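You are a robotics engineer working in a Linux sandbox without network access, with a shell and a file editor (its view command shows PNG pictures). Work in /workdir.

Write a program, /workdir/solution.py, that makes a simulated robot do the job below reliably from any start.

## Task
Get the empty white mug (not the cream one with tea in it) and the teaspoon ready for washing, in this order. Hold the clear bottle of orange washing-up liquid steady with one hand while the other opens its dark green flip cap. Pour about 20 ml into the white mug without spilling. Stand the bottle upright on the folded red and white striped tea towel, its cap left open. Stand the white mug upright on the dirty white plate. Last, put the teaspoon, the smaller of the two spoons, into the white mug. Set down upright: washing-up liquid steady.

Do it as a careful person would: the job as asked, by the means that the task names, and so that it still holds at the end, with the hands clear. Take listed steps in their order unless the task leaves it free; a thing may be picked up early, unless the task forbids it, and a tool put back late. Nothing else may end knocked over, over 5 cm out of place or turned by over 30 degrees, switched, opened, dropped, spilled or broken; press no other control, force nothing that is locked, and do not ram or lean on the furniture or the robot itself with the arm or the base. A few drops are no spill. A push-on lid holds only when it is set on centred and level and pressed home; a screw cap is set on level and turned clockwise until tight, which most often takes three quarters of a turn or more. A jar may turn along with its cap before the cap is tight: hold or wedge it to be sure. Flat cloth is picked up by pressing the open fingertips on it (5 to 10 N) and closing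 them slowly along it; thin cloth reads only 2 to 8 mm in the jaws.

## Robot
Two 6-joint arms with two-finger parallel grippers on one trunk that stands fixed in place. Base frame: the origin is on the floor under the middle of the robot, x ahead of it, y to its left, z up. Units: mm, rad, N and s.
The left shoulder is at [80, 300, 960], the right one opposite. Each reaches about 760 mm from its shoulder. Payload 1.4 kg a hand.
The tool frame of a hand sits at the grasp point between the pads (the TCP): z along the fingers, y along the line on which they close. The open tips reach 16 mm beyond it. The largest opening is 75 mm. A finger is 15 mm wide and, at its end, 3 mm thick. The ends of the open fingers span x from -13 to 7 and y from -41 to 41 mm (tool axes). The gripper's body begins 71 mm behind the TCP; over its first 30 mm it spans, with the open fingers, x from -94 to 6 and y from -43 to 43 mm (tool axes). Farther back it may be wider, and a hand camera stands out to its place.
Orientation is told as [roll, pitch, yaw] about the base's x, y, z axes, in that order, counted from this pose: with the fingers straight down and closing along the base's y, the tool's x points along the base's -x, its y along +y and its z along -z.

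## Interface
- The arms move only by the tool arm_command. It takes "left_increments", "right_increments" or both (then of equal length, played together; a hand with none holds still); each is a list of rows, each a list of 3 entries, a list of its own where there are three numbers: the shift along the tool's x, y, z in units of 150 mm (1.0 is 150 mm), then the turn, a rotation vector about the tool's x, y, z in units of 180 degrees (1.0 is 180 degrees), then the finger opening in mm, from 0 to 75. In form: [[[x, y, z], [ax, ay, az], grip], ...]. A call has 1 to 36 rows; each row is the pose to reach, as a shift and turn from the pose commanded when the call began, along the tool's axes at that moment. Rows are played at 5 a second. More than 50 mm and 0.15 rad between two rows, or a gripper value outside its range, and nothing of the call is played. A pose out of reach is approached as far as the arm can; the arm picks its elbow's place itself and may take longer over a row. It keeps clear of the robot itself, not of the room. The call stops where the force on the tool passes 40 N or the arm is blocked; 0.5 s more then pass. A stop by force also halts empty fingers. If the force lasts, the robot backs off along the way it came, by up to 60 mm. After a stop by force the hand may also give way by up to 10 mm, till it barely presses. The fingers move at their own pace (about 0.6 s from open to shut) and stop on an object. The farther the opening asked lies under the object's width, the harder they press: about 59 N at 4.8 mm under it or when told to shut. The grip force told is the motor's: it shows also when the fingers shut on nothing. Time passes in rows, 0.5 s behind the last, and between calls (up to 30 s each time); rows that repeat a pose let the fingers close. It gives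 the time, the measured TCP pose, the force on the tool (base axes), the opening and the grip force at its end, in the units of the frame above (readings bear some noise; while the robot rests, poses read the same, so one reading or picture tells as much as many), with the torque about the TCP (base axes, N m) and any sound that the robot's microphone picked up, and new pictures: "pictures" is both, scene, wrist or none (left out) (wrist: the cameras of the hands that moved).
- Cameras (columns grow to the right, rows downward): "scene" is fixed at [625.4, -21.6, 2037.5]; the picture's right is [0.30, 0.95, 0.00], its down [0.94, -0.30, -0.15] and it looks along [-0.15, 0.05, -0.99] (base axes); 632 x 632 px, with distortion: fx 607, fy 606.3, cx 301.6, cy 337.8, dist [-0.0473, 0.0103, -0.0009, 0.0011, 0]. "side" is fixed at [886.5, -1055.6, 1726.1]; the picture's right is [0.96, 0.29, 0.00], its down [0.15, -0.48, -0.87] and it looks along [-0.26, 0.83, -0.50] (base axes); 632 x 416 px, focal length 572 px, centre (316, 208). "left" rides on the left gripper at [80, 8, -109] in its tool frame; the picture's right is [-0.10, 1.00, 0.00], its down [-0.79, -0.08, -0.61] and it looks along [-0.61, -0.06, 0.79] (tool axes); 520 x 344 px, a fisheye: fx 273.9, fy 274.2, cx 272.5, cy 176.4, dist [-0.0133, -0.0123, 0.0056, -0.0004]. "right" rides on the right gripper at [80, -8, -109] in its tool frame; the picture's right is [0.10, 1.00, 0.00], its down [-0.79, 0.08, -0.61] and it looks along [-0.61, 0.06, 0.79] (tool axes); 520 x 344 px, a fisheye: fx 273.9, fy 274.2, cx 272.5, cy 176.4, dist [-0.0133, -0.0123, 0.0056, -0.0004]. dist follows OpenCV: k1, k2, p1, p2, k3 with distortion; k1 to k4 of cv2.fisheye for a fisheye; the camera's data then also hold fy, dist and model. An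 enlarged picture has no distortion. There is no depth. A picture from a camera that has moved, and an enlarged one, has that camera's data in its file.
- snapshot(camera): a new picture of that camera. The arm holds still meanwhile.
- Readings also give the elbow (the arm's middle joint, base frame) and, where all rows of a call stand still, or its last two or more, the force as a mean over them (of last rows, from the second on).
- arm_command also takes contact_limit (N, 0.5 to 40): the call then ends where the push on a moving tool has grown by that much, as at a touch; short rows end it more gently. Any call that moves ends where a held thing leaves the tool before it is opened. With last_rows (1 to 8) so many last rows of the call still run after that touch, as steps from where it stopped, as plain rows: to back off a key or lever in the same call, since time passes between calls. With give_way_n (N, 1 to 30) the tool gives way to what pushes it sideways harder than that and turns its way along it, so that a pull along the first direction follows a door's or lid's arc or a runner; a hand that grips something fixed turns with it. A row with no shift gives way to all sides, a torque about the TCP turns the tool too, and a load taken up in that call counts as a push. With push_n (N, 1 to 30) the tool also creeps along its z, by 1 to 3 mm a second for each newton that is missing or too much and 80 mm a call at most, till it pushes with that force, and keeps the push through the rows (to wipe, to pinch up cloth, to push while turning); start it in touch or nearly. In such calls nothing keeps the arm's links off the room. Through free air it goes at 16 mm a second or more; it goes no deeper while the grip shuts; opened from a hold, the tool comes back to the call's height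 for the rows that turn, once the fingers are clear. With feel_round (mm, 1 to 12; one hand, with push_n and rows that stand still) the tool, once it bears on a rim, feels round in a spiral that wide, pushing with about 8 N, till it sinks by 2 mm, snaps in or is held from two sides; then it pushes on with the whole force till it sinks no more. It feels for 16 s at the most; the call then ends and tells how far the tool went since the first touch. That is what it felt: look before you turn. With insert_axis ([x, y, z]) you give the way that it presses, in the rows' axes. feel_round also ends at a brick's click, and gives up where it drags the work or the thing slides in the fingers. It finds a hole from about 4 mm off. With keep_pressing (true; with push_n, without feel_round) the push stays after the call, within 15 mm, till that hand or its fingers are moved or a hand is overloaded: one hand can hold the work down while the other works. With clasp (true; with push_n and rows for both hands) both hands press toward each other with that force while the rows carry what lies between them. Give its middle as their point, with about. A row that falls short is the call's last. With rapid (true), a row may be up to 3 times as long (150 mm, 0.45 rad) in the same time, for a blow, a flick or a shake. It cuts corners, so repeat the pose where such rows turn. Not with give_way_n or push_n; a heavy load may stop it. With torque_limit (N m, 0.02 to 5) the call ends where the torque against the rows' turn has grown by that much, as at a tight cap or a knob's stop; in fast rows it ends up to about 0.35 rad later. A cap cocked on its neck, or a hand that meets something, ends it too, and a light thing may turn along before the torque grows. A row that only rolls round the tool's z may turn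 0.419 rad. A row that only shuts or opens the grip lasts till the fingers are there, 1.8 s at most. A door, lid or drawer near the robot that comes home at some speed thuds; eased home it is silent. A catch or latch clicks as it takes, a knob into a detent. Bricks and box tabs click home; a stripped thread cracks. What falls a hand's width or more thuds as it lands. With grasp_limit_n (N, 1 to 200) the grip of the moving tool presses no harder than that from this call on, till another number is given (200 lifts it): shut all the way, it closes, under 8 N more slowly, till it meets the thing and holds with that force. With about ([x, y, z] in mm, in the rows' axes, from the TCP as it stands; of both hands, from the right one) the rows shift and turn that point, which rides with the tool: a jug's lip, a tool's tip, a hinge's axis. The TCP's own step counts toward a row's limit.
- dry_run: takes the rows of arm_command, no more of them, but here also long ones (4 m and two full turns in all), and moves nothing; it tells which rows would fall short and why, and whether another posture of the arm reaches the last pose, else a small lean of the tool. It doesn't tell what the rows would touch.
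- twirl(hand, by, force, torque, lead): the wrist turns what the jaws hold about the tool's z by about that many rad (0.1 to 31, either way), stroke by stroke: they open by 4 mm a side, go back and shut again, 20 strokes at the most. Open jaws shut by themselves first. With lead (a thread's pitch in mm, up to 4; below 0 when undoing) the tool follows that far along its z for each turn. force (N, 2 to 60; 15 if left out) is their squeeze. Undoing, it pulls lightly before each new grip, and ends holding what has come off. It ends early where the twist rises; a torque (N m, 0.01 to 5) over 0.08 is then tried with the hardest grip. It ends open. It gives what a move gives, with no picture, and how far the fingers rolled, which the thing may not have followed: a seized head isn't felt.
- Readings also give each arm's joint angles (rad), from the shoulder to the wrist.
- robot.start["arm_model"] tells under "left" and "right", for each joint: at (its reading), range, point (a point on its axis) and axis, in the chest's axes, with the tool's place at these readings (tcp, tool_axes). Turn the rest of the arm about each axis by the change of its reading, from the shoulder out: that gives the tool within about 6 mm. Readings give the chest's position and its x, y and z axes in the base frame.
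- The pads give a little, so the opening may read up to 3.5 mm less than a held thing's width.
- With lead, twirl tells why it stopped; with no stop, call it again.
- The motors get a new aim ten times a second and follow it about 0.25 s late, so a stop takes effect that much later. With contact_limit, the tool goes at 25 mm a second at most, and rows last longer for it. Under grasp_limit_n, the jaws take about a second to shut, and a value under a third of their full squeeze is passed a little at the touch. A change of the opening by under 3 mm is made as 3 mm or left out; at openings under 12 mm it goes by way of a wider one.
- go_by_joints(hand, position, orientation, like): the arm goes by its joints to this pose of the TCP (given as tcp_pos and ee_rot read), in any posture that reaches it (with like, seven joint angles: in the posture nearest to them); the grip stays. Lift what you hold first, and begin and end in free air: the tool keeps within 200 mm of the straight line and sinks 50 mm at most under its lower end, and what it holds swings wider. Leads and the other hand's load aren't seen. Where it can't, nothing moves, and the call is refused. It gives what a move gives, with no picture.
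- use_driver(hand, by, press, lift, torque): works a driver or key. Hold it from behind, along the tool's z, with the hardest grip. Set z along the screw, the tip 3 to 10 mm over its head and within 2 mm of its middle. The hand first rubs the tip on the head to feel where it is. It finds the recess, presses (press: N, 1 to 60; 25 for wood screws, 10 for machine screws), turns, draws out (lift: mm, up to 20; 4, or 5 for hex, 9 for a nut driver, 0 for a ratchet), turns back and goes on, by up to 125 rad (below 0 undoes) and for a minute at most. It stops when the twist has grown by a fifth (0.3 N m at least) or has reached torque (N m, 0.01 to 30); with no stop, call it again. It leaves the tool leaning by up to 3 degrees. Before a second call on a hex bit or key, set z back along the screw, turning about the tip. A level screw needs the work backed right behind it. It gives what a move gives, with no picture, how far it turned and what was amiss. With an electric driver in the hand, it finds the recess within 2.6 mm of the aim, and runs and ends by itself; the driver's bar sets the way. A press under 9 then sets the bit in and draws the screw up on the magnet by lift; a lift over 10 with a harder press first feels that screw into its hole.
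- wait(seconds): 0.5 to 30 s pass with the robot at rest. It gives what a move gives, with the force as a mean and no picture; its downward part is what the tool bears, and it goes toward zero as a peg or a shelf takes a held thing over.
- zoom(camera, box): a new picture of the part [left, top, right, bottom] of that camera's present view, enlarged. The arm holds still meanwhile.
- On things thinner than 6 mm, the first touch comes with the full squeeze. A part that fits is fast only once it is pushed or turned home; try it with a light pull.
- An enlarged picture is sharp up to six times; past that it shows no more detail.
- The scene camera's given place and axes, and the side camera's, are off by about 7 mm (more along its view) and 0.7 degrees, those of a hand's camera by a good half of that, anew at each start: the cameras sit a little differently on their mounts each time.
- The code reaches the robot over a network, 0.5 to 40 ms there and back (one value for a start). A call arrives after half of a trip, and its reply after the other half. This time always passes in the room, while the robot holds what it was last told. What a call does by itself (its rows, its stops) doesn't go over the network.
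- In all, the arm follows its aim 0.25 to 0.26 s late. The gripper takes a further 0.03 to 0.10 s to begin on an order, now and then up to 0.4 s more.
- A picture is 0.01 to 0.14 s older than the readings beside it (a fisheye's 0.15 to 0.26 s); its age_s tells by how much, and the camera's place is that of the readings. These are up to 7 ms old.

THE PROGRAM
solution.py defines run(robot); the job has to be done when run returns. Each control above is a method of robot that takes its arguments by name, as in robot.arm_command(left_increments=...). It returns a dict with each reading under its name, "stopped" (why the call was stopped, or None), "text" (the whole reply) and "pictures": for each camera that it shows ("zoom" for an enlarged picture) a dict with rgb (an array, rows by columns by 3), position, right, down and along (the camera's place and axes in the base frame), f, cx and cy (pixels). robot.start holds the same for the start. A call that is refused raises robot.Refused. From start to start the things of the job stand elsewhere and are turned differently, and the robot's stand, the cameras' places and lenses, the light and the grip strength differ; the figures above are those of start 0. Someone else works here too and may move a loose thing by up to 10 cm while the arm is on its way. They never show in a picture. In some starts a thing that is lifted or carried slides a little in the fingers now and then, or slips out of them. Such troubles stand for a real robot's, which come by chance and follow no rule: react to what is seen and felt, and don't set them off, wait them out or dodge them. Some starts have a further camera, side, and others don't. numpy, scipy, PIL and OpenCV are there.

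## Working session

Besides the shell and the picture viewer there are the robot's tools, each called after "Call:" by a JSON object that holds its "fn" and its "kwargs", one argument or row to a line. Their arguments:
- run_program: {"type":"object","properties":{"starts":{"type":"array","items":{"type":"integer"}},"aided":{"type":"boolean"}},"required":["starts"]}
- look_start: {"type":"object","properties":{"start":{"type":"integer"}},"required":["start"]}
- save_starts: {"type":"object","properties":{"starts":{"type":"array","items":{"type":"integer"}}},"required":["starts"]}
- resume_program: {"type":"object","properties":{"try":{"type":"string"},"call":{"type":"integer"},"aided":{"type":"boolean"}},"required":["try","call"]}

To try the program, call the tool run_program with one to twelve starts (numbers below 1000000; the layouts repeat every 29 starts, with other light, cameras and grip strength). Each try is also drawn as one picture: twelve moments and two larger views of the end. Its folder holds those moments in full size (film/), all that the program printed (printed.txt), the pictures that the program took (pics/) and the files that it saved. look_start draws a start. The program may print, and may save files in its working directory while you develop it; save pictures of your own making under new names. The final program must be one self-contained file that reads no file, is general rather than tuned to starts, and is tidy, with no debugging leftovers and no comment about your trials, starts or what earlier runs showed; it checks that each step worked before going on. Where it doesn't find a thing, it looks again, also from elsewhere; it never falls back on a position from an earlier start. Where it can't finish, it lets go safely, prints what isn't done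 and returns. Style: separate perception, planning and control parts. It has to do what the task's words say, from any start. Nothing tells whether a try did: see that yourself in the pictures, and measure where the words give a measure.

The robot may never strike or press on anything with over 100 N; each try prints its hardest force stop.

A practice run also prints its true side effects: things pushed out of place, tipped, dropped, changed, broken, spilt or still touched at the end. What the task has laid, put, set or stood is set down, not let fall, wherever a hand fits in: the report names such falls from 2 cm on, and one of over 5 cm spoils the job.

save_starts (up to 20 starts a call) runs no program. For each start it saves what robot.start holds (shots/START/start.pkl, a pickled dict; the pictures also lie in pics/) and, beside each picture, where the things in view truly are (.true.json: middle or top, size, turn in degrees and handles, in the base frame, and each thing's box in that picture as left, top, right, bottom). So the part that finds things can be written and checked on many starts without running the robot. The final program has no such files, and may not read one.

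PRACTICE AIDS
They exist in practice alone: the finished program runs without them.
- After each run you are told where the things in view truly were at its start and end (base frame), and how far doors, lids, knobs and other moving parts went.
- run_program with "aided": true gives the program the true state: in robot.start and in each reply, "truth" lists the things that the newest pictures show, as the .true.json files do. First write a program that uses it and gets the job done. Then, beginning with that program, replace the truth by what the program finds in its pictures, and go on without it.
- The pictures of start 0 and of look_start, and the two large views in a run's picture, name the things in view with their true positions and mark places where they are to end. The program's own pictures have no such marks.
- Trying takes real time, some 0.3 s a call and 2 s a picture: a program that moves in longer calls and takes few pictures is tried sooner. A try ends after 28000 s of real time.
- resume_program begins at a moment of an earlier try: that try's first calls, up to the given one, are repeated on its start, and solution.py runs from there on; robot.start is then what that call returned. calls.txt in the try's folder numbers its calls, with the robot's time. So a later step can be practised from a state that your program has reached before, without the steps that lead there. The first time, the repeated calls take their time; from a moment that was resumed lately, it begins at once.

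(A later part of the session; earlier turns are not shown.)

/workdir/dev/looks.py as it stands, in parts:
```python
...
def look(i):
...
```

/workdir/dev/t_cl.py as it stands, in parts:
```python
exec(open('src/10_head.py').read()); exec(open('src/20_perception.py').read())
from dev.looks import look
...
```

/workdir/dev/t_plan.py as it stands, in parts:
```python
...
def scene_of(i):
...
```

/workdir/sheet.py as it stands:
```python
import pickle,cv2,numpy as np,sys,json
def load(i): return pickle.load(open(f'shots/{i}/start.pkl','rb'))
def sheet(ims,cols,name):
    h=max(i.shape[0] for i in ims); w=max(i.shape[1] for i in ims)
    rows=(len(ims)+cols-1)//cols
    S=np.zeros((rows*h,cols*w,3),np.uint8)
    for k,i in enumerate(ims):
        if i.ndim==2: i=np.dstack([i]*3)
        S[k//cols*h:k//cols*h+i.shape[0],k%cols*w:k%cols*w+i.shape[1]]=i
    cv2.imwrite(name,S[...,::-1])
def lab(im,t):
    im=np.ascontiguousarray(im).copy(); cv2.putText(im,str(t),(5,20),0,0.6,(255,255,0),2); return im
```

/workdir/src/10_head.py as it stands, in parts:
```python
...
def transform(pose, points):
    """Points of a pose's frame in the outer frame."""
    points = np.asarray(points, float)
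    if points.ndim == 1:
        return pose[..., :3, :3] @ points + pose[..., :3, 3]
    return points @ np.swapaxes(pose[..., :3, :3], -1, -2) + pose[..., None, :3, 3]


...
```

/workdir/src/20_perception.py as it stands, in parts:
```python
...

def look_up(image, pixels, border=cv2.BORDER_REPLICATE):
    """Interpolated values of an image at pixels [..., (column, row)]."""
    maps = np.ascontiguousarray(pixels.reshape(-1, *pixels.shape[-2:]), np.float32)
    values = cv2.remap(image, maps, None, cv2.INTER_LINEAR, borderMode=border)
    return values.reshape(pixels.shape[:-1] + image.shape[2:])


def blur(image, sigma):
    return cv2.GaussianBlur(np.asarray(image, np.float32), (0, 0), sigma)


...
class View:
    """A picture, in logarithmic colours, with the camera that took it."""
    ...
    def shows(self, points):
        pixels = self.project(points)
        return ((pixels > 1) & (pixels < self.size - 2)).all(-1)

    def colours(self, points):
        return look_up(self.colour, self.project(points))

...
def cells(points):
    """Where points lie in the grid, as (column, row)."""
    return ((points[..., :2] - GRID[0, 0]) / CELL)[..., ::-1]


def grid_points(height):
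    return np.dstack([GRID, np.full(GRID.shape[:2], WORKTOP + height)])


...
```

```bash
cd /workdir && cat src/30_planning.py
```

```text
# ======================================================================================
# Planning: which hand takes a thing how, where it goes, and by which way
# ======================================================================================

CLUTTER_HEIGHT, LIFT = 105.0, 32.0
LEAST_ROOM, AMPLE_ROOM = 7.0, 30.0
OPENING = {"bottle": 75.0, "mug": 32.0, "spoon": 36.0}
LID_OPENING, LID_LIFT = 60.0, rad(40)
TIP_CORNER = shift(7.0, 0.0, 16.0)

# Things as obstacles: upright prisms round a line, as (from, to, hollow radius, thickness, bottom, top).
PRISMS = {
    "bottle": [((-19, 0), (19, 0), 0, 23, 0, 182), ((0, 0), (0, 0), 0, 18, 182, 223)],
    "open lid": [((0, 14), (0, 30), 0, 13, 210, 236)],
    "mug": [((0, 0), (0, 0), 37.7, 2, 0, MUG_HEIGHT), ((40, 0), (70, 0), 0, 8, 0, 87)],
    "plate": [((0, 0), (0, 0), 85, 15, 0, PLATE_RIM), ((0, 0), (0, 0), 0, 75, 0, PLATE_WELL)],
    "towel": [((0, 0), (0, 0), 0, 90, 0, TOWEL_HEIGHT)] + [((-68, y), (68, -y), 0, 17, 0, TOWEL_HEIGHT)
                                                          for y in (-68, 68)],
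    "spoon": [((-62, 0), (58, 0), 0, 12, 0, 14)],
}

# Whatever moves is a set of balls (x, y, z, radius).
BALLS = {
    "bottle": np.array([(x, 0, z, 23) for x in (-19, 19) for z in (20, 55, 90, 125, 160)]
                       + [(0, 0, 200, 18), (0, 27, 222, 14)]),
    "mug": np.array([(*point, 15) for z in (14, 48, 81) for point in ring(25, z, 6)]
                    + [(60, 0, 35, 18), (60, 0, 68, 18)]),
    "spoon": np.array([(-66, 0, 3, 4), (-40, 0, 5, 4), (-15, 0, 9, 4), (10, 0, 12, 4), (44, 0, 12, 13), (64, 0, 10, 6)]),
}
FINGER = np.array([(x, radius, z, radius) for z, radius, xs in
                   ((14, 2, (5, -3)), (0, 3, (4, -14)), (-20, 5.5, (1.5, -15, -30)), (-38, 8, (-1, -25, -48)),
                    (-57, 11, (-4, -30, -56, -83))) for x in xs])
HAND = np.array([(x, y, -81, 10) for x in (-4, -30, -57, -84) for y in (-33, 0, 33)]
                + [(-44, 0, -118, 31), (-44, 0, -166, 42), (-80, 0, -101, 19),
                   (30, 0, -112, 8), (55, 0, -117, 8), (88, 8, -121, 17), (88, -8, -121, 17)])
LINKS = {1: np.array([(0, 0, z, 44) for z in (150, 205, 264)]),
         2: np.array([(0, 0, z, 42) for z in (55, 110, 160, 205)]),
         3: np.array([(0, 0, 0, 48)]),
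         4: np.array([(-40, 0, 0, 38)])}
MAST = np.array([(-30, 0, z, 45) for z in range(950, 1600, 50)], float)


def placed(pose, balls):
    centres = transform(pose, balls[:, :3])
    return np.concatenate([centres, np.broadcast_to(balls[:, 3:], centres.shape[:-1] + (1,))], -1)


def arm_balls(model, joints, opening, load=None):
    """The arm, fingers first, with a load of (name, grasp)."""
    frames = model.frames(joints)
    finger = FINGER + [0, opening / 2, 0, 0]
    parts = [placed(frames[-1], np.vstack([finger, finger * [1, -1, 1, 1], HAND]))]
    parts += [placed(frames[index], balls) for index, balls in LINKS.items()]
    if load is not None:
        parts.append(placed(frames[-1] @ inverse(load[1]), BALLS[load[0]]))
    return np.concatenate(parts, -2)


def prism_distance(sideways, height, bottom, top):
    upward = np.maximum(height - top, bottom - height)
    return np.hypot(np.maximum(sideways, 0), np.maximum(upward, 0)) + np.minimum(np.maximum(sideways, upward), 0)


def ball_distance(balls, others):
    """The least gap between two sets of balls."""
    a, b = balls[..., :3], others[..., :3]
    squares = (a * a).sum(-1)[..., None] + (b * b).sum(-1)[..., None, :] - 2 * a @ np.swapaxes(b, -1, -2)
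    return (np.sqrt(abs(squares)) - balls[..., 3:] - others[..., None, :, 3]).min((-1, -2))


def grasps_of(name):
    """The ways to hold a thing, as tool poses in its frame, and what each costs."""
    if name == "bottle":
        ways = [(turn("z", end) @ shift(-4, 0, height) @ pointing(skew, rad(pitch)),
                 (height - 134) / 80 + pitch / 30 + 2 * abs(skew))
                for end, (height, pitch), skew in
                product((0, np.pi), ((134, 0), (144, 0), (144, 6)), rad([0, -10, 10]))]
    elif name == "mug":
        ways = [(turn("z", angle) @ shift(MUG_BORE, side * 13, MUG_HEIGHT - 12 - pitch / 4)
                 @ pointing(side * np.pi / 2, rad(pitch)) @ inverse(TIP_CORNER), (60 - pitch) / 50)
                for angle, side, pitch in product(rad(np.arange(60, 301, 20)), (-1, 1), (30, 40, 50, 60))]
    else:
        ways = [(shift(-42 + 3 * np.cos(yaw), 0, 0) @ pointing(yaw, rad(pitch)) @ inverse(TIP_CORNER),
                 abs(pitch - 78) / 100)
                for yaw, pitch in product((0, np.pi), (50, 57, 64, 71, 78, 88))]
    return np.array([way[0] for way in ways]), np.array([way[1] for way in ways])


def poised(name, hand):
    """Where the hand waits before it closes in on a thing, and where it withdraws to."""
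    return hand @ shift(z=-48) if name == "bottle" else shift(z=48 if name == "mug" else 35) @ hand


def lid_moves(bottle, yaw):
    """Hand poses that open the lid from the yaw given in the bottle's frame:
    poised, pinch, lid lifted, finger behind it, lid swept over, withdrawn."""
    aim = pointing(yaw, rad(6))
    reach = 9 + 5 * np.maximum(-np.sin(yaw), 0)
    pinch = shift(reach * np.cos(yaw), reach * np.sin(yaw) - 1.6, COLLAR_TOP + 3.5) @ aim @ inverse(TIP_CORNER)
    finger = shift(-7, np.sign(np.cos(yaw)) * LID_OPENING / 2, -5)
    behind, swept = (shift(0, y, COLLAR_TOP + 14) @ aim @ finger for y in (-22, 40 - 12 * abs(np.sin(yaw))))
    moves = [pinch @ shift(z=-42), pinch, hinged(LID_LIFT) @ pinch, behind, swept,
             shift(z=22) @ swept @ shift(z=-35)]
    return bottle[..., None, :, :] @ np.stack(moves, -3)


def pouring(spot, tilt):
    """The bottle's poses at these tilts, beside a mug at spot; it tips toward the spot's -y."""
    marks = rad([0, 20, 45, 60, 72, 85, 110])
    aside = np.interp(tilt, marks, [135, 95, 48, 26, 20, 20, 21])
    height = np.interp(tilt, marks, [COLLAR_TOP + LIFT + 5, 242, 200, 162, 134, 124, 121])
    return spot[..., None, :, :] @ shift(0, aside, height) @ turn("x", tilt) @ shift(z=-COLLAR_TOP)


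def spoon_in_mug(mug, grasp, yaw, pitch, height):
    """The hand's pose with the spoon's tip that high over the mug's floor and its shaft across the bore's middle."""
    hand = pointing(yaw, pitch)
    tip = transform(hand, transform(inverse(grasp), (SPOON_LENGTH / 2, 0, 10)))
    lean = tip[..., :2] / -tip[..., 2:].clip(max=-1)
    goal = place_of(mug) + np.concatenate([36 * lean, np.zeros_like(lean[..., :1])], -1)
    return shift(z=MUG_FLOOR + height) @ shift(*np.moveaxis(goal - tip, -1, 0)) @ hand


@dataclass
class Choice:
    """A way to do something and its merit; -inf where there is none."""
    merit: float = -np.inf
    plan: object = None

    def __bool__(self):
        return bool(self.merit > -np.inf)


def best_of(merits, plans):
    if not len(merits):
        return Choice()
    best = int(np.argmax(merits))
    return Choice(merits[best], plans[best])


class Planner:
    def __init__(self, scene, arms):
        self.scene, self.arms = scene, arms
        self.random = np.random.default_rng(0)

    def other(self, arm):
        return next(other for other in self.arms if other is not arm)

    # --- Room and reach

    def room(self, balls, without=(), floor=0.0):
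        """The least gap between balls and the scene. floor is added to their gaps above the worktop."""
        height = balls[..., 2] - WORKTOP
        gaps = [height + floor, prism_distance(look_up(self.scene.clutter, cells(balls)), height, -500, CLUTTER_HEIGHT)]
        for name, pose in self.scene.poses.items():
            if name in without:
                continue
            local = transform(inverse(pose), balls[..., :3])
            parts = PRISMS[name] + (PRISMS["open lid"] if name == "bottle" and self.scene.lid_angle > 0 else [])
            for start, end, hollow, thickness, bottom, top in parts:
                line, point = np.subtract(end, start), local[..., :2] - start
                nearest = (point @ line / (line @ line + 1e-9)).clip(0, 1)[..., None] * line
                sideways = abs(length(point - nearest) - hollow) - thickness
                gaps.append(prism_distance(sideways, local[..., 2], bottom or -500, top))
        return (np.min(gaps, 0) - balls[..., 3]).min(-1)

    def rate(self, arm, poses, opening, without, load=None, beside=None, least_slack=0.04, touching=False):
        """The merit of each run of hand poses [n, k, 4, 4], by its room and its slack to the joints' limits."""
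        joints, slack = arm.model.solve(poses)
        merits, slack = np.full(len(poses), -np.inf), slack.min(-1) - least_slack
        for batch in np.array_split(np.flatnonzero(slack > 0), 1 + (slack > 0).sum() // 200):
            if not len(batch):
                continue
            balls = arm_balls(arm.model, joints[batch], opening, load)
            floor = touching * AMPLE_ROOM * (np.arange(balls.shape[-2]) < 2 * len(FINGER))
            room = self.room(balls, without, floor)
            if beside is not None:
                room = np.minimum(room, ball_distance(balls, beside[batch, None]))
            room = room.min(-1)
            merit = np.sqrt(room.clip(0, AMPLE_ROOM) / AMPLE_ROOM) * 2 + np.sqrt(slack[batch].clip(0, 0.3) / 0.3)
            merits[batch] = np.where(room > LEAST_ROOM, merit, -np.inf)
        return merits

    def rate_hold(self, arm, name, hands, without=(), **options):
        """The merit of taking or leaving a standing thing with these hand poses."""
        poses = np.stack([hands, poised(name, hands), shift(z=LIFT) @ hands], 1)
        return self.rate(arm, poses, OPENING[name], (name, *without), touching=name == "spoon", **options)

    def free_spots(self, name, count):
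        """Poses in which a thing can stand on bare worktop that has been seen."""
        places = GRID[(self.scene.bare > 0) & self.within(760)]
        spots = standing(*self.random.choice(places, 6 * count).T, self.random.uniform(-np.pi, np.pi, 6 * count))
        footprint = placed(spots, BALLS[name] * [1, 1, 0, 1])
        on_top = (look_up(self.scene.bare, cells(footprint)) - footprint[..., 3]).min(-1)
        return spots[(on_top > 18) & (self.room(footprint, (name,), floor=500) > 22)][:count]

    def within(self, distance):
        return np.any([length(GRID - arm.model.origin[:2]) < distance for arm in self.arms], 0)

    def travel(self, name, spots):
        """The cost of moving a thing to each spot."""
        here = self.scene.poses[name]
        return length(place_of(spots) - place_of(here)) / 600 + abs(wrap(yaw_of(spots) - yaw_of(here))) / 8

    # --- Tasks: each tells how well an arm can do it with a given grasp

    def opening(self, arm, grasp, stations):
        """Where the bottle is to stand while the other hand opens it, and that hand's yaw in the bottle's frame."""
        holding = self.rate_hold(arm, "bottle", stations @ grasp) - self.travel("bottle", stations)
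        holding[0] += 0.3
        stations, holding = stations[holding > -np.inf], holding[holding > -np.inf]
        skews = rad(np.arange(-40, 41, 10))
        station, skew = (index.ravel() for index in np.indices((len(stations), len(skews))))
        yaws = (np.pi if grasp[0, 2] > 0 else 0) + skews[skew]
        holder = arm_balls(arm.model, arm.model.solve(stations @ grasp)[0], BOTTLE_THICKNESS)
        merits = self.rate(self.other(arm), lid_moves(stations[station], yaws), LID_OPENING, ("bottle",),
                           beside=holder[station])
        merits = (merits + holding[station]) / 2 - skews[skew] ** 2
        return best_of(merits, list(zip(stations[station], yaws)))

    def stations(self):
        spots = self.free_spots("bottle", 6000)
        shared = np.all([length(place_of(spots) - arm.model.origin) < 720 for arm in self.arms], 0)
        return np.concatenate([self.scene.poses["bottle"][None], spots[shared]])

    def pour(self, arm, grasp):
        """How the frame of pouring() is to be turned about the mug."""
        spots = self.scene.poses["mug"] @ turn("z", rad(np.arange(0, 360, 6)))
        hands = pouring(spots, rad([0, 20, 45, 60, 72, 85, 106])) @ grasp
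        merits = self.rate(arm, hands, BOTTLE_THICKNESS, ("bottle",), load=("bottle", grasp))
        return best_of(merits - self.travel("bottle", hands[:, 0] @ inverse(grasp)) / 2, spots)

    def stand(self, arm, grasp, name, support):
        """Where the bottle is to stand on the towel, or the mug on the plate."""
        centre = self.scene.poses[support]
        shorts = np.arange(0, 43, 3) if support == "towel" else np.array([0, 8])
        short, yaw = (grid.ravel() for grid in np.meshgrid(shorts, rad(np.arange(0, 360, 4))))
        inward = arm.model.origin[:2] - place_of(centre)[:2]
        spots = standing(*(place_of(centre)[:2] + short[:, None] * inward / length(inward)).T, yaw,
                         WORKTOP + SUPPORT_HEIGHT[support])
        merits = self.rate_hold(arm, name, spots @ grasp, least_slack=0.0 if support == "towel" else 0.04)
        return best_of(merits - short / 40 - (short / 28) ** 4 - self.travel(name, spots) / 2, spots)

    def insert(self, arm, grasp):
        """The hand's yaw and pitch for lowering the spoon into the mug, and how high over its floor it lets go."""
        ways = np.array(list(product(rad(np.arange(-170, 171, 10)), rad([0, 5, 10, 15, 20]), (2.0, 11.0))))
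        yaw, pitch, height = ways.T
        hands = spoon_in_mug(self.scene.poses["mug"], grasp, yaw, pitch, height)
        lean = np.arccos(-(hands @ inverse(grasp))[:, 2, 0].clip(-1, 1))
        poses = np.stack([hands, shift(z=MUG_HEIGHT + 20) @ hands, shift(z=25) @ hands @ shift(z=-30)], 1)
        merits = self.rate(arm, poses, OPENING["spoon"], ("spoon",)) - 3 * lean ** 2 - height / 40
        return best_of(np.where(lean < rad(29), merits, -np.inf), ways)

    # --- Choosing hand and grasp

    def next_hold(self, name, task, bonus=lambda arm, grasp: 0.0):
        """How to take a thing for a task: (arm, grasp, None), or (arm, grasp, spot) where it first has to be
        put down at spot and taken anew. A hand that holds it already keeps it if it can."""
        grasps, costs = grasps_of(name)
        holder = next((arm for arm in self.arms if arm.held == name), None)
        if holder:
            takes = [(holder, holder.grasp, 0.0)]
        else:
            takes = [(arm, grasp, merit) for arm in self.arms for grasp, merit in
                     zip(grasps, self.rate_hold(arm, name, self.scene.poses[name] @ grasps) - costs) if merit > -np.inf]
            takes = sorted(takes, key=lambda take: -take[2])[:40]
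        merits = [merit + task(arm, grasp).merit for arm, grasp, merit in takes]
        merits = [merit + (bonus(*take[:2]) if merit > -np.inf else 0) for merit, take in zip(merits, takes)]
        direct = best_of(merits, [(arm, grasp, None) for arm, grasp, _ in takes])
        if direct:
            return direct.plan
        spots = self.free_spots(name, 900)
        uses = [(arm, grasp, task(arm, grasp).merit - cost) for arm in self.arms for grasp, cost in zip(grasps, costs)]
        uses = sorted((use for use in uses if use[2] > -np.inf), key=lambda use: -use[2])[:24]
        if not (takes and uses):
            raise Trouble(f"no hand can {'use' if takes else 'take'} the {name} where it is")
        leaving, retaking = (np.array([self.rate_hold(arm, name, spots @ grasp, least_slack=0.1) + merit
                                       for arm, grasp, merit in ways]) for ways in (takes[:24], uses))
        relay = best_of(leaving.max(0) + retaking.max(0) - self.travel(name, spots),
                        [(*takes[take][:2], spot) for take, spot in zip(leaving.argmax(0), spots)])
        if not relay:
            raise Trouble(f"there is no place to take the {name} anew")
        return relay.plan

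    def viewpoint(self, arm, point, then):
        """Joint angles from which the hand camera sees a point from a safe distance, near the hand pose then."""
        yaw, pitch, distance = np.array(list(product(rad(np.arange(-180, 180, 10)), rad(np.arange(10, 81, 10)),
                                                     (110, 140)))).T
        hands = shift(*point) @ pointing(yaw, pitch) @ shift(z=-distance)
        joints, slack = arm.model.solve(hands)
        joints = joints[slack > 0.05]
        if not len(joints):
            raise Trouble(f"the {arm.side} hand finds no place to look from")
        room = self.clearance(arm, joints)
        return joints[np.argmax(room.clip(max=55) / 15 - length(joints - arm.model.solve(then)[0]))]

    # --- Ways

    def clearance(self, arm, joints):
        """The gap between the arm, with what it holds, and everything else."""
        other = self.other(arm)
        balls = arm_balls(arm.model, joints, arm.gap, (arm.held, arm.grasp) if arm.held else None)
        robot = np.vstack([arm_balls(other.model, other.joints, other.gap), MAST])
        return np.minimum(self.room(balls, (arm.held,)), ball_distance(balls, robot))

    def free_way(self, arm, goal):
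        """A joint path through free air."""
        start = arm.joints
        between = start + self.random.uniform(0, 1, (120, 1)) * (goal - start)
        raised = arm.model.solve(shift(*self.random.uniform((-120, -60, 20), (20, 60, 200), (120, 3)).T)
                                 @ arm.model.pose(between))[0]
        vias = np.vstack([raised, between + self.random.normal(0, 0.35, (120, 6)), [PARKED]])
        vias = vias[((vias > arm.model.LIMITS[0] + 0.1) & (vias < arm.model.LIMITS[1] - 0.1)).all(-1)]
        return self._way(arm, start, goal, vias, (500, 450, 350, 220, 170, 110), 45,
                         lambda joints: (joints, np.ones(len(joints))))

    def carrying_way(self, arm, start, goal):
        """A joint path that takes the held thing, upright and low, from one raised pose to another."""
        ahead = np.arctan2(arm.grasp[1, 2], arm.grasp[0, 2])
        start, goal = (np.array([*place_of(pose), wrap(yaw_of(pose) + ahead)]) for pose in (start, goal))
        vias = start + self.random.uniform(0, 1, (300, 1)) * (goal - start)
        vias += self.random.normal(0, 1, (300, 4)) * (90, 90, 0, 0.5)
        vias[:, 2] += self.random.choice([0, 0, 15, 25, 100], 300)

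        def solve(states):
            return arm.model.solve(standing(*states[:, :2].T, states[:, 3] - ahead, states[:, 2]) @ arm.grasp)
        return self._way(arm, start, goal, vias, (1, 1, 3, 150), 24, solve)

    def _way(self, arm, start, goal, vias, weights, wanted, solve):
        """The shortest chain of straight legs that keeps the wanted gap, or less where the ends have less."""
        def gaps(states):
            joints, slack = solve(states)
            return np.where(slack > -0.03, self.clearance(arm, joints), -np.inf)

        def leg(a, b):
            return np.linspace(a, b, 2 + int(length((b - a) * weights) / 12))

        ends, via_gaps = gaps(np.array([start, goal])), gaps(vias)
        for gap, growth in ((wanted, 0.25), (wanted * 0.6, 0.08), (LEAST_ROOM, 0.0)):
            nodes = np.vstack([start, goal, vias[via_gaps > gap][:70]])
            costs, tried = length((nodes[:, None] - nodes) * weights) + 30, set()
            for _ in range(120):
                before = dijkstra(costs, indices=1, return_predecessors=True)[1]
                chain = [0]
                while before[chain[-1]] >= 0:
                    chain.append(before[chain[-1]])
                legs = list(zip(chain, chain[1:]))
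                if not legs:
                    break
                if tried.issuperset(legs):
                    return solve(np.vstack([leg(nodes[a], nodes[b]) for a, b in legs]))[0]
                for a, b in set(legs) - tried:
                    states = leg(nodes[a], nodes[b])
                    near_ends = (ends - 3 + growth * length((states[:, None] - [start, goal]) * weights)).min(-1)
                    tried.add((a, b))
                    if (gaps(states) < np.minimum(gap, near_ends)).any():
                        costs[a, b] = costs[b, a] = 0
        raise Trouble(f"the {arm.side} arm finds no clear way")
```

```bash
cd /workdir && cat src/40_control.py && cat dev/t_plan.py && cat dev/looks.py
```

```text
# ======================================================================================
# Control: moving the soft arms
# ======================================================================================

BRISK, STEADY, GENTLE = 36.0, 22.0, 9.0


class Link:
    """The line to the robot; it keeps the newest readings."""

    def __init__(self, robot):
        self.robot = robot
        self.readings = dict(robot.start)

    def call(self, control, **arguments):
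        try:
            reply = getattr(self.robot, control)(**arguments)
        except self.robot.Refused as refusal:
            raise Trouble(f"{control} was refused: {refusal}") from refusal
        self.readings.update(reply)
        return reply


class Arm:
    """Follows joint paths, aiming beyond them by what friction and the load take away."""

    STIFFNESS = np.array([40.0, 40.0, 40.0, 10.0, 10.0, 10.0])
    FRICTION = np.array([4.0, 9.0, 8.0, 9.0, 6.0, 6.0]) / 1000
    ROWS_PER_CALL, TURN_PER_MM = 36, 0.0036

    def __init__(self, link, side):
        self.link, self.side = link, side
        self.model = Kinematics(side, link.readings["chest position"])
        self.aim = self.joints
        self.bias = np.zeros(6)
        self.heading = np.zeros(6)
        self.opening = 75.0
        self.weight, self.weight_centre = 0.0, np.zeros(3)
        self.held, self.grasp = None, None

    @property
    def joints(self):
        return np.delete(np.array(self.link.readings[self.side + "_joint angles"]), 2)

    @property
    def pose(self):
        return self.model.pose(self.joints)

    @property
    def gap(self):
        return self.link.readings[self.side + "_opening"]

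    def sag(self, joints):
        """How far each joint gives under one newton of load."""
        return -self.model.jacobian(joints, self.weight_centre)[..., 2] / 1000 / self.STIFFNESS

    def follow(self, path, pace=STEADY, weight=None, free=True):
        """Follow a joint path. weight is the load at its end; free says that nothing is touched there."""
        path = self._paced(path, pace)
        weights = np.linspace(self.weight, self.weight if weight is None else weight, len(path) + 1)[1:]
        self.weight = weights[-1]
        self.play(path + self._lead(path) - weights[:, None] * self.sag(path))
        if free:
            self.bias += 0.5 * (path[-1] - self.joints)

    def trace(self, poses, pace=STEADY, **options):
        path, slack = self.model.solve(poses)
        if slack.min() < -0.12:
            raise Trouble(f"the {self.side} hand cannot reach along its way")
        self.follow(path, pace, **options)

    def glide(self, pose, pace=STEADY, **options):
        self.trace(straight(self.pose, pose), pace, **options)

    def settle(self, pose, tolerance=2.0):
        """Come to rest within tolerance of a pose in free air."""
        for _ in range(4):
            miss = inverse(self.pose) @ pose
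            if length(place_of(miss)) < tolerance and length(rotation_vector(miss)) < 0.02:
                return
            self.glide(pose, GENTLE)

    def fingers(self, opening, **options):
        self.opening = float(opening)
        self._send([np.eye(4)] * 3, **options)

    def play(self, aims):
        """Send the motors through these joint angles, one row each where a row can step that far."""
        aims = np.vstack([self.aim, aims])
        steps = self._steps(aims)
        parts = np.ceil(np.maximum(steps[0] / 48, steps[1] / 0.145).clip(1e-9)).astype(int)
        rows = np.concatenate([np.linspace(a, b, n + 1)[1:] for a, b, n in zip(aims, aims[1:], parts)])
        for batch in np.array_split(rows, -(-len(rows) // self.ROWS_PER_CALL)):
            self._send(inverse(self.model.pose(self.aim)) @ self.model.pose(batch))
            self.aim = batch[-1]

    def _send(self, moves, **options):
        rows = [[(place_of(move) / 150).tolist(), (rotation_vector(move) / np.pi).tolist(), self.opening]
                for move in moves]
        reply = self.link.call("arm_command", **{self.side + "_increments": rows}, **options)
        if reply["stopped"]:
            self.aim, self.bias = self.joints - self.weight * self.sag(self.joints), np.zeros(6)
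            raise Trouble(f"the {self.side} arm stopped: {reply['stopped']}")

    def _steps(self, path):
        poses = self.model.pose(path)
        moves = inverse(poses[:-1]) @ poses[1:]
        return length(place_of(moves)), length(rotation_vector(moves))

    def _paced(self, path, pace):
        """The path in rows of at most pace mm, eased at both ends."""
        travel, spin = self._steps(path)
        along = np.concatenate([[0], np.cumsum(np.maximum(travel, spin / self.TURN_PER_MM) + 1e-6)])
        count = int(along[-1] / pace + 2.5) if along[-1] > 4 else 1
        speed = np.minimum(np.minimum(np.arange(count), np.arange(count)[::-1]) + 1, 3)
        marks = np.cumsum(speed) / speed.sum() * along[-1]
        return np.stack([np.interp(marks, along, joint) for joint in path.T], -1)

    def _lead(self, path):
        """The learnt bias, and a lead over friction in the way that each joint last moved."""
        last, leads = self.joints, []
        for joints in path:
            moving = abs(joints - last) > 0.0015
            self.heading = np.where(moving, np.sign(joints - last), self.heading)
            last = np.where(moving, joints, last)
            leads.append(self.bias + self.FRICTION * self.heading)
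        return np.array(leads)


import sys,time,os,pickle
for f in ('10_head','20_perception','30_planning'): exec(open(f'src/{f}.py').read())
from dev.looks import look
from types import SimpleNamespace as NS
np.set_printoptions(precision=2,suppress=True,linewidth=200)
def scene_of(i):
    f=f'/tmp/sc{i}.pkl'
    if not os.path.exists(f):
        d=look(i); v=View(d['scene']); T=d['T']
        w=find_worktop(v); p=find_plate(v)[0]; t=find_towel(v)[0]; b=measure_bottle(View(d['washing-up liquid bottle']),spot_cap(v)[0],0)[0]; m=measure_mug(View(d['mug']),spot_mug(v,p)[0])[0]
        known=covered(v,transform(p,ring(100,19)))|covered(v,transform(t@turn('z',np.pi/4),ring(116,12,4)))|covered(v,transform(b,np.vstack([bottle_body(),ring(18,222)])))|covered(v,transform(m,np.vstack([ring(40,0),ring(40,95),[[80,0,85],[80,0,20]]])))
        searched=(w>10)&v.shows(grid_points(0))&(cv2.dilate(known,disc(12))==0)
        S=spot_spoons(v,searched); s=measure_spoon(View(d['teaspoon']),S[0][0])[0]
        print('   spoon',int(length(place_of(s)[:2]-T['spoon'][:2])),np.array([x[1] for x in S]))
        searched&=cv2.dilate(covered(v,transform(s,spoon_corners())),disc(14))==0
        c=find_clutter(v,searched)
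        off=np.r_[place_of(p)[:2]-T['plate'][:2],0]
        pickle.dump((dict(bottle=b,mug=m,plate=p,towel=t,spoon=s),np.float32(ndimage.distance_transform_edt(~c)*CELL),np.float32(ndimage.distance_transform_edt((w>0)&v.shows(grid_points(0))&~c)*CELL),off),open(f,'wb'))
    P,c,b,off=pickle.load(open(f,'rb'))
    return NS(poses=P,clutter=c,bare=b,lid_angle=0.),off
def desc(p): return '(%d,%d,%d)'%(*place_of(p)[:2],np.degrees(yaw_of(p)))
def hd(p): return 'y%d p%d'%(np.degrees(np.arctan2(p[1,2],p[0,2])),np.degrees(np.arcsin(-p[2,2])))
def sim(sc,off,ways=True):
    arms=[NS(side=s,model=Kinematics(s,[0,0,960]),held=None,grasp=None,joints=PARKED,gap=75.) for s in ('left','right')]
    for a in arms: a.model.offset=off
    P=Planner(sc,arms); log=[]
    def go(a,q):
        if ways: P.free_way(a,q)
        a.joints=q
    def carry(a,name,goal):
        if ways:
            if name=='spoon': a.joints=a.model.solve(shift(z=LIFT)@sc.poses[name]@a.grasp)[0]; P.free_way(a,a.model.solve(goal@a.grasp)[0])
            else: P.carrying_way(a,shift(z=max(0,WORKTOP+LIFT-sc.poses[name][2,3]))@sc.poses[name],goal)
        a.joints=a.model.solve(goal@a.grasp)[0]
    def release(a,name):
        a.joints=a.model.solve(poised(name,sc.poses[name]@a.grasp))[0]; a.held=None; a.gap=OPENING[name]; go(a,PARKED)
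    def hold(name,task,**kw):
        for k in range(3):
            a,g,spot=P.next_hold(name,task,**kw)
            if not a.held:
                h=sc.poses[name]@g; a.gap=OPENING[name]
                go(a,P.viewpoint(a,transform(sc.poses[name],(0,0,dict(bottle=204,mug=95,spoon=5)[name])),h)); go(a,a.model.solve(poised(name,h))[0])
                a.held,a.grasp=name,g; a.gap=dict(bottle=45,mug=6,spoon=8)[name]; a.joints=a.model.solve(h)[0]; log.append(f'{a.side[0].upper()}:{name[0]} {hd(h)}')
            if spot is None: return a
            carry(a,name,shift(z=LIFT)@spot); sc.poses[name]=spot; log.append('VIA'+desc(spot)); release(a,name)
        raise Trouble('loop')
    try:
        st=P.stations(); a=hold('bottle',lambda a,g:P.opening(a,g,st),bonus=lambda a,g:0.8*bool(P.pour(a,g))); c=P.opening(a,a.grasp,st); s,yaw=c.plan
        if not np.allclose(s,sc.poses['bottle']): carry(a,'bottle',shift(z=LIFT)@s); sc.poses['bottle']=s; a.joints=a.model.solve(s@a.grasp)[0]
        log.append('open%s a%d %.1f|'%(desc(s),np.degrees(wrap(2*yaw)/2),c.merit))
        o=P.other(a); M=lid_moves(s,yaw); o.gap=60; go(o,P.viewpoint(o,transform(s,(0,0,204)),M[1])); go(o,o.model.solve(M[0])[0]); sc.lid_angle=2.5; o.joints=o.model.solve(M[-1])[0]; go(o,PARKED)
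        tw=lambda a,g:P.stand(a,g,'bottle','towel')
        a=hold('bottle',P.pour,bonus=lambda a,g:0.8*bool(tw(a,g))); c=P.pour(a,a.grasp); b=pouring(c.plan,np.zeros(1))[0]; carry(a,'bottle',b); sc.poses['bottle']=b; log.append('pour %s %.1f|'%(hd(b@a.grasp),c.merit))
        a=hold('bottle',tw); c=tw(a,a.grasp); carry(a,'bottle',shift(z=LIFT-8)@c.plan); sc.poses['bottle']=c.plan; log.append('towel -%d %.1f|'%(length(place_of(c.plan)[:2]-place_of(sc.poses['towel'])[:2]),c.merit)); release(a,'bottle')
        tw=lambda a,g:P.stand(a,g,'mug','plate')
        a=hold('mug',tw); c=tw(a,a.grasp); carry(a,'mug',shift(z=LIFT+5)@c.plan); sc.poses['mug']=c.plan; log.append('plate %.1f|'%c.merit); release(a,'mug')
        a=hold('spoon',P.insert); c=P.insert(a,a.grasp); h=spoon_in_mug(sc.poses['mug'],a.grasp,*c.plan); carry(a,'spoon',shift(z=115)@h@inverse(a.grasp)); log.append('in %s h%d %.1f'%(hd(h),c.plan[2],c.merit))
    except Trouble as t: log.append('FAIL '+str(t))
    return ' '.join(log)
if __name__=='__main__':
  for i in map(int,sys.argv[1:]):
    sc,off=scene_of(i); t0=time.time(); r=sim(sc,off); print(i,r,'%.0fs'%(time.time()-t0),flush=True)
import pickle,glob,numpy as np
def look(i):
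    d=pickle.load(open(glob.glob(f'/workdir/runs/02[34]_start{i}/look.pkl')[0],'rb'))
    T={}
    for t in d['truth']:
        k={'washing-up liquid bottle':'bottle','folded tea towel':'towel','side plate':'plate','teaspoon':'spoon','flip lid':'lid'}.get(t['name'],t['name'])
        if k in T: continue
        c=np.array(t['centre'],float); yaw=np.radians(t.get('yaw',0))
        if k=='mug': c[:2]-=19*np.array([np.cos(yaw),np.sin(yaw)])
        T[k]=np.array([c[0],c[1],yaw])
    d['T']=T
    return d
```

```bash
cd /workdir && python3 - <<'EOF'
import re
s=open('src/20_perception.py').read()
old=s[s.index('def look_up'):s.index('def blur')]
new='''def look_up(image, pixels, border=cv2.BORDER_REPLICATE):
    """Interpolated values of an image at pixels [..., (column, row)]."""
    count = pixels.size // 2
    maps = np.zeros((count // 1024 + 1, 1024, 2), np.float32)
    maps.reshape(-1, 2)[:count] = pixels.reshape(-1, 2)
    values = cv2.remap(image, maps, None, cv2.INTER_LINEAR, borderMode=border)
    return values.reshape(-1, *image.shape[2:])[:count].reshape(pixels.shape[:-1] + image.shape[2:])


'''
open('src/20_perception.py','w').write(s.replace(old,new))
EOF
export PYTHONPATH=$PYTHONPATH:.; (python3 dev/t_plan.py 0 1 2 3 4 > /tmp/a.txt 2>&1 &) ; timeout 500 python3 dev/t_plan.py 5 6 7 8 9; cat /tmp/a.txt
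```

```text
   spoon 16 [0.5  0.32 0.3  0.15 0.08 0.01]
5 R:b y39 p0 open(474,142,93) a19 2.1| FAIL there is no place to take the bottle anew 3s
   spoon 8 [ 0.5   0.37  0.22  0.14  0.13 -0.  ]
6 L:b y-10 p0 open(400,-12,-80) a-19 2.5| pour y-15 p0 1.5| FAIL the left arm finds no clear way 4s
   spoon 15 [ 0.47  0.31  0.25  0.25  0.16 -0.07]
7 FAIL no hand can take the bottle where it is 2s
   spoon 13 [0.5  0.32 0.23 0.18 0.17 0.04]
8 L:b y-31 p0 open(404,-230,-103) a-29 1.7| pour y60 p0 1.1| towel -0 2.5| L:m y-28 p49 plate 2.6| R:s y22 p71 VIA(430,-300,64) R:s y-115 p88 in y40 p4 h2 2.8 4s
   spoon 19 [0.48 0.32 0.29 0.24 0.15 0.02]
9 R:b y24 p0 open(520,60,86) a19 2.0| VIA(558,156,5) L:b y5 p0 pour y54 p0 1.6| towel -9 2.2| L:m y-36 p29 plate 2.6| R:s y-30 p71 in y-10 p4 h11 1.8 4s
0 R:b y69 p0 open(524,86,-83) a20 2.4| VIA(530,90,-155) R:b y24 p0 pour y23 p0 1.9| towel -17 1.7| L:m y-46 p40 plate 2.7| R:s y12 p77 in y0 p4 h11 2.3 2s
   spoon 13 [ 0.48  0.28  0.2   0.12  0.03 -0.03]
1 R:b y34 p0 open(492,48,84) a19 2.0| VIA(560,84,10) L:b y10 p0 pour y29 p0 1.6| towel -0 2.5| L:m y-46 p29 plate 2.6| R:s y7 p57 VIA(460,-320,98) R:s y-81 p88 in y50 p4 h2 2.8 5s
   spoon 9 [0.57 0.38 0.27 0.25 0.24 0.16]
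2 R:b y74 p0 open(458,242,104) a29 1.9| pour y69 p0 1.8| towel -11 2.0| L:m y-49 p40 plate 2.6| R:s y-23 p57 VIA(428,-382,84) R:s y-95 p88 in y29 p4 h2 2.8 4s
   spoon 12 [0.6  0.29 0.25 0.24 0.21 0.17]
3 L:b y-31 p0 open(486,106,122) a-29 2.1| pour y-42 p0 1.6| towel -11 2.1| L:m y-44 p29 plate 2.7| R:s y-12 p71 VIA(430,-176,84) R:s y-95 p88 in y10 p4 h2 2.8 3s
   spoon 36 [ 0.4   0.37  0.28  0.12  0.08 -0.02]
4 L:b y12 p0 open(504,70,-81) a-9 2.4| VIA(544,80,-51) L:b y-51 p0 pour y-26 p0 1.5| FAIL the left arm finds no clear way 7s
```

```bash
cd /workdir && export PYTHONPATH=$PYTHONPATH:.; (python3 dev/t_plan.py 10 11 12 13 14 > /tmp/a.txt 2>&1 &) ; timeout 500 python3 dev/t_plan.py 15 16 17 18 19; sleep 8; cat /tmp/a.txt; cat dev/t_cl.py; cat dev/layouts.py
```

```text
   spoon 9 [0.54 0.19 0.13 0.1  0.04 0.02]
15 R:b y0 p0 open(522,88,90) a19 1.9| pour y99 p0 1.7| VIA(586,114,9) L:b y9 p0 towel -18 1.9| L:m y-57 p40 plate 2.6| R:s y-30 p57 VIA(450,-308,117) R:s y-62 p77 in y59 p4 h11 2.3 4s
   spoon 3 [0.52 0.33 0.23 0.19 0.09 0.07]
16 R:b y73 p0 open(452,54,-106) a29 2.3| pour y23 p0 1.7| towel -11 2.1| L:m y-46 p29 plate 2.6| FAIL no hand can take the spoon where it is 2s
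   spoon 15 [0.51 0.32 0.05 0.04 0.04 0.02]
17 R:b y40 p0 open(490,128,97) a19 2.1| pour y105 p0 1.8| towel -0 2.5| L:m y-28 p29 plate 2.6| FAIL no hand can take the spoon where it is 3s
   spoon 1 [0.54 0.32 0.27 0.25 0.19 0.13]
18 FAIL no hand can take the bottle where it is 1s
   spoon 27 [0.47 0.37 0.29 0.25 0.15 0.11]
19 R:b y38 p0 open(454,176,97) a29 2.0| VIA(504,212,21) L:b y21 p0 FAIL the left arm finds no clear way 5s
10 R:b y-5 p0 open(508,56,75) a29 1.8| VIA(538,70,-6) L:b y-6 p0 FAIL the left arm finds no clear way 4s
   spoon 8 [ 0.44  0.24  0.22  0.12  0.12 -0.01]
11 R:b y34 p0 open(500,116,85) a29 2.1| pour y99 p0 1.8| towel -17 1.5| L:m y-63 p49 VIA(496,10,46) R:m y16 p49 plate 2.8| FAIL no hand can take the spoon where it is 4s
   spoon 6 [ 0.46  0.25  0.19  0.14  0.07 -0.05]
12 R:b y16 p0 open(516,132,95) a19 2.1| VIA(530,174,11) L:b y11 p0 pour y14 p0 1.6| FAIL the left arm finds no clear way 6s
   spoon 7 [ 0.5   0.09  0.07  0.03 -0.01 -0.04]
13 R:b y70 p0 open(506,194,99) a19 2.0| VIA(546,194,6) L:b y6 p0 pour y-5 p0 1.7| FAIL the left arm finds no clear way 6s
   spoon 7 [ 0.48  0.2   0.17  0.11  0.01 -0.01]
14 R:b y46 p0 open(462,72,-101) a29 2.4| pour y36 p0 1.7| towel -5 2.4| L:m y28 p49 VIA(450,-16,92) R:m y2 p59 plate 2.8| R:s y-7 p77 in y-10 p4 h11 2.3 4s
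exec(open('src/10_head.py').read()); exec(open('src/20_perception.py').read())
from dev.looks import look
from sheet import *
import time
np.set_printoptions(precision=2,suppress=True,linewidth=200)
ims=[]
for i in range(20):
    d=look(i); v=View(d['scene']); T=d['T']; t0=time.time()
    w=find_worktop(v); p=find_plate(v)[0]; t=find_towel(v)[0]; b=spot_cap(v)[0]@turn('z',T['bottle'][2]); m=spot_mug(v,p)[0]@turn('z',T['mug'][2])
    known=covered(v,transform(p,ring(100,19)))|covered(v,transform(t@turn('z',np.pi/4),ring(116,12,4)))|covered(v,transform(b,np.vstack([bottle_body(),ring(18,222)])))|covered(v,transform(m,np.vstack([ring(40,0),ring(40,95),[[80,0,85],[80,0,20]]])))
    searched=(w>10)&v.shows(grid_points(0))&(cv2.dilate(known,disc(12))==0)
    taken,bulky=find_clutter(v,searched)
    S=spot_spoons(v,searched&~bulky)
    k=int(np.argmin([length(place_of(s)[:2]-T['spoon'][:2]) for s,_ in S]))
    print(i,k,int(length(place_of(S[k][0])[:2]-T['spoon'][:2])),np.array([x[1] for x in S]),round(time.time()-t0,1))
    im=(np.exp(v.colours(grid_points(0)))-12)*1.3; im[~v.shows(grid_points(0))]=0; im[abs(w)<3]=(0,255,0); im[taken,2]+=120; im[bulky,0]+=120
    ims.append(lab(cv2.resize(np.uint8(im.clip(0,255))[200:][::-1,::-1],None,fx=.66,fy=.66,interpolation=cv2.INTER_AREA),i))
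sheet(ims[:17]+ims[18:19],3,'view/a.png')
import json,glob,numpy as np
def layout(i):
    T={}
    for f in sorted(glob.glob(f'/workdir/shots/{i}/pics/*.true.json')):
        d=json.load(open(f)); d=d if isinstance(d,list) else d.get('things',d)
        for t in d:
            k=t['name']
            if k=='mug':
                k='mug' if abs(t['size'][2]-95)<2 and abs(t['size'][1]-78)<2 and 'mug' not in T else 'mug%d'%t['size'][2]
            T.setdefault(k,t)
    return T
if __name__=='__main__':
  for i in range(20):
    T=layout(i); s=f'{i:2d} '
    for k in ('washing-up liquid bottle','mug','folded tea towel','side plate','teaspoon'):
        s+= '%s(%4d,%4d,%4d) '%(k[:3],*T[k]['centre'][:2],T[k]['yaw']) if k in T else k[:3]+'(    ?         ) '
    print(s, T['cutlery drawer']['centre'][:2] if 'cutlery drawer' in T else '')
  print({k:(v['centre'],v.get('size')) for k,v in layout(0).items()})
```

```bash
cd /workdir && export PYTHONPATH=$PYTHONPATH:.; python3 dev/layouts.py; cat sheet.py; cat > dev/t_map.py <<'EOF'
from dev.t_plan import *
from sheet import *
ims=[]
for i in map(int,sys.argv[1:]):
    sc,off=scene_of(i); v=View(look(i)['scene'])
    im=(np.exp(v.colours(grid_points(0)))-12)*1.3; im[~v.shows(grid_points(0))]=0
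    im[sc.clutter==0,2]+=120; im[(sc.bare>0)&(sc.bare<4)]=(0,255,0)
    im=np.uint8(im.clip(0,255)).copy()
    for n,p in sc.poses.items():
        for a,b,h,t,_,_ in PRISMS[n]:
            for e in (a,b): cv2.circle(im,tuple(int(x) for x in cells(transform(p,(*e,0)))),int((h+t)/CELL),(255,255,0),1)
    ims.append(lab(cv2.resize(im[200:,100:-100][::-1,::-1],None,fx=1.,fy=1.,interpolation=cv2.INTER_AREA),i))
sheet(ims,2,'view/a.png')
EOF
python3 dev/t_map.py 5 7 18 16 17 11
```

```text
 0 was( 597, 171,-101) mug( 479, 218,  23) fol( 761,   1,  43) sid( 517, -78,  10) tea( 453,-276,-167)  [609.0, 150.0]
 1 was( 552, 100,  33) mug( 584, 368,  82) fol( 723, -13,-165) sid( 500,-108,  88) tea( 582,-306,-173)  [609.0, 150.0]
 2 was( 455, 171,  75) mug( 612, 261,  20) fol( 720,  70, -90) sid( 530, -70, -90) tea( 550,-269, 155)  [609.0, 200.0]
 3 was( 468, 137, 148) mug( 460, 298,-115) fol( 785, 105,-155) sid( 561, -38,  -2) tea( 537,-188, -11)  [609.0, 250.0]
 4 was( 531, 158,   2) mug( 545, 373, -22) fol( 763,  23,  99) sid( 497,-109, 167) tea( 476,-344, 144)  [609.0, 150.0]
 5 was( 555, 126,  39) mug( 548, 338, 152) fol( 738,  23, 120) sid( 485,-186,  89) tea( 564,-403,  14)  [609.0, 150.0]
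 6 was( 481,  16, -10) mug( 514, 175,  33) fol( 749, -61, 126) sid( 468,-175,   6) tea( 492,-377,-160)  [559.0, 100.0]
 7 was( 470, 174, -61) mug( 437, 323, 106) fol( 780, 116,  69) sid( 530, -20, -90) tea( 497,-281,  -3)  [609.0, 250.0]
 8 was( 440, 146, -30) mug( 463, 447, 102) fol( 683,  62,-134) sid( 446, -65,-178) tea( 501,-285,  23)  [559.0, 200.0]
 9 was( 500,  98,  26) mug( 531, 391, 112) fol( 770,  70, -90) sid( 580, -70, -90) tea( 502,-249, 150)  [659.0, 200.0]
10 was( 471, 130, -16) mug( 444, 273,-169) fol( 748,  14, 171) sid( 491,-114, -68) tea( 509,-305, 161)  [609.0, 150.0]
11 was( 483,  64,  35) mug( 545, 234,  25) fol( 770, -30, -90) sid( 580,-170, -90) tea( 637,-349,-158)  [659.0, 100.0]
12 was( 494,  99,  15) mug( 622, 328,-149) fol( 770, -30, -90) sid( 580,-170, -90) tea( 618,-335, 165)  [659.0, 100.0]
13 was( 472, 160,  71) mug( 577, 282,-168) fol( 745,   8, 165) sid( 530,-120, -90) tea( 533,-391,  87)  [609.0, 150.0]
14 was( 520, -44,-134) mug( 485, 294,-163) fol( 777,-106, -33) sid( 530,-220, -90) tea( 467,-366, 173)  [609.0, 50.0]
15 was( 541,  88,  -1) mug( 482, 236,  34) fol( 788,  59,-140) sid( 530, -70, -90) tea( 559,-358, 149)  [609.0, 200.0]
16 was( 453,  53,-107) mug( 495, 346,  25) fol( 753,  -2, -33) sid( 530,-120, -90) tea( 598,-341,  68)  [609.0, 150.0]
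17 was( 486,  53,  41) mug( 497, 259, -37) fol( 755,-103, -38) sid( 480,-183,  85) tea( 573,-458,  99)  [609.0, 50.0]
18 was( 528,-388, -11) mug( 689,-148,  85) fol( 585,-614, -51) sid( 269,-577, 140) tea( 119,-643, -54)  [572.0, -360.0]
19 was( 560, 196,  38) mug( 503, 405, 166) fol( 764,  24, -99) sid( 497,-120,-119) tea( 549,-367, -84)  [609.0, 150.0]
{'washing-up liquid bottle': ([597.0, 171.0, 1007.0], [82.0, 46.0, 214.0]), 'flip lid': ([596.0, 171.0, 1118.0], None), 'mug': ([479.0, 218.0, 947.0], [116.0, 78.0, 95.0]), 'folded tea towel': ([761.0, 1.0, 908.0], [158.0, 164.0, 17.0]), 'side plate': ([517.0, -78.0, 910.0], [200.0, 197.0, 20.0]), 'teaspoon': ([453.0, -276.0, 907.0], [140.0, 29.0, 14.0]), 'cutlery drawer': ([609.0, 150.0, 754.0], None), 'tumbler': ([600.0, -570.0, 946.0], [80.0, 78.0, 92.0]), 'food cupboard door': ([424.0, -351.0, 503.0], None), 'utensil drawer': ([608.0, 150.0, 600.0], None), 'mug95': ([740.0, -370.0, 947.0], [116.0, 78.0, 95.0])}
import pickle,cv2,numpy as np,sys,json
def load(i): return pickle.load(open(f'shots/{i}/start.pkl','rb'))
def sheet(ims,cols,name):
    h=max(i.shape[0] for i in ims); w=max(i.shape[1] for i in ims)
    rows=(len(ims)+cols-1)//cols
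    S=np.zeros((rows*h,cols*w,3),np.uint8)
    for k,i in enumerate(ims):
        if i.ndim==2: i=np.dstack([i]*3)
        S[k//cols*h:k//cols*h+i.shape[0],k%cols*w:k%cols*w+i.shape[1]]=i
    cv2.imwrite(name,S[...,::-1])
def lab(im,t):
    im=np.ascontiguousarray(im).copy(); cv2.putText(im,str(t),(5,20),0,0.6,(255,255,0),2); return im
```

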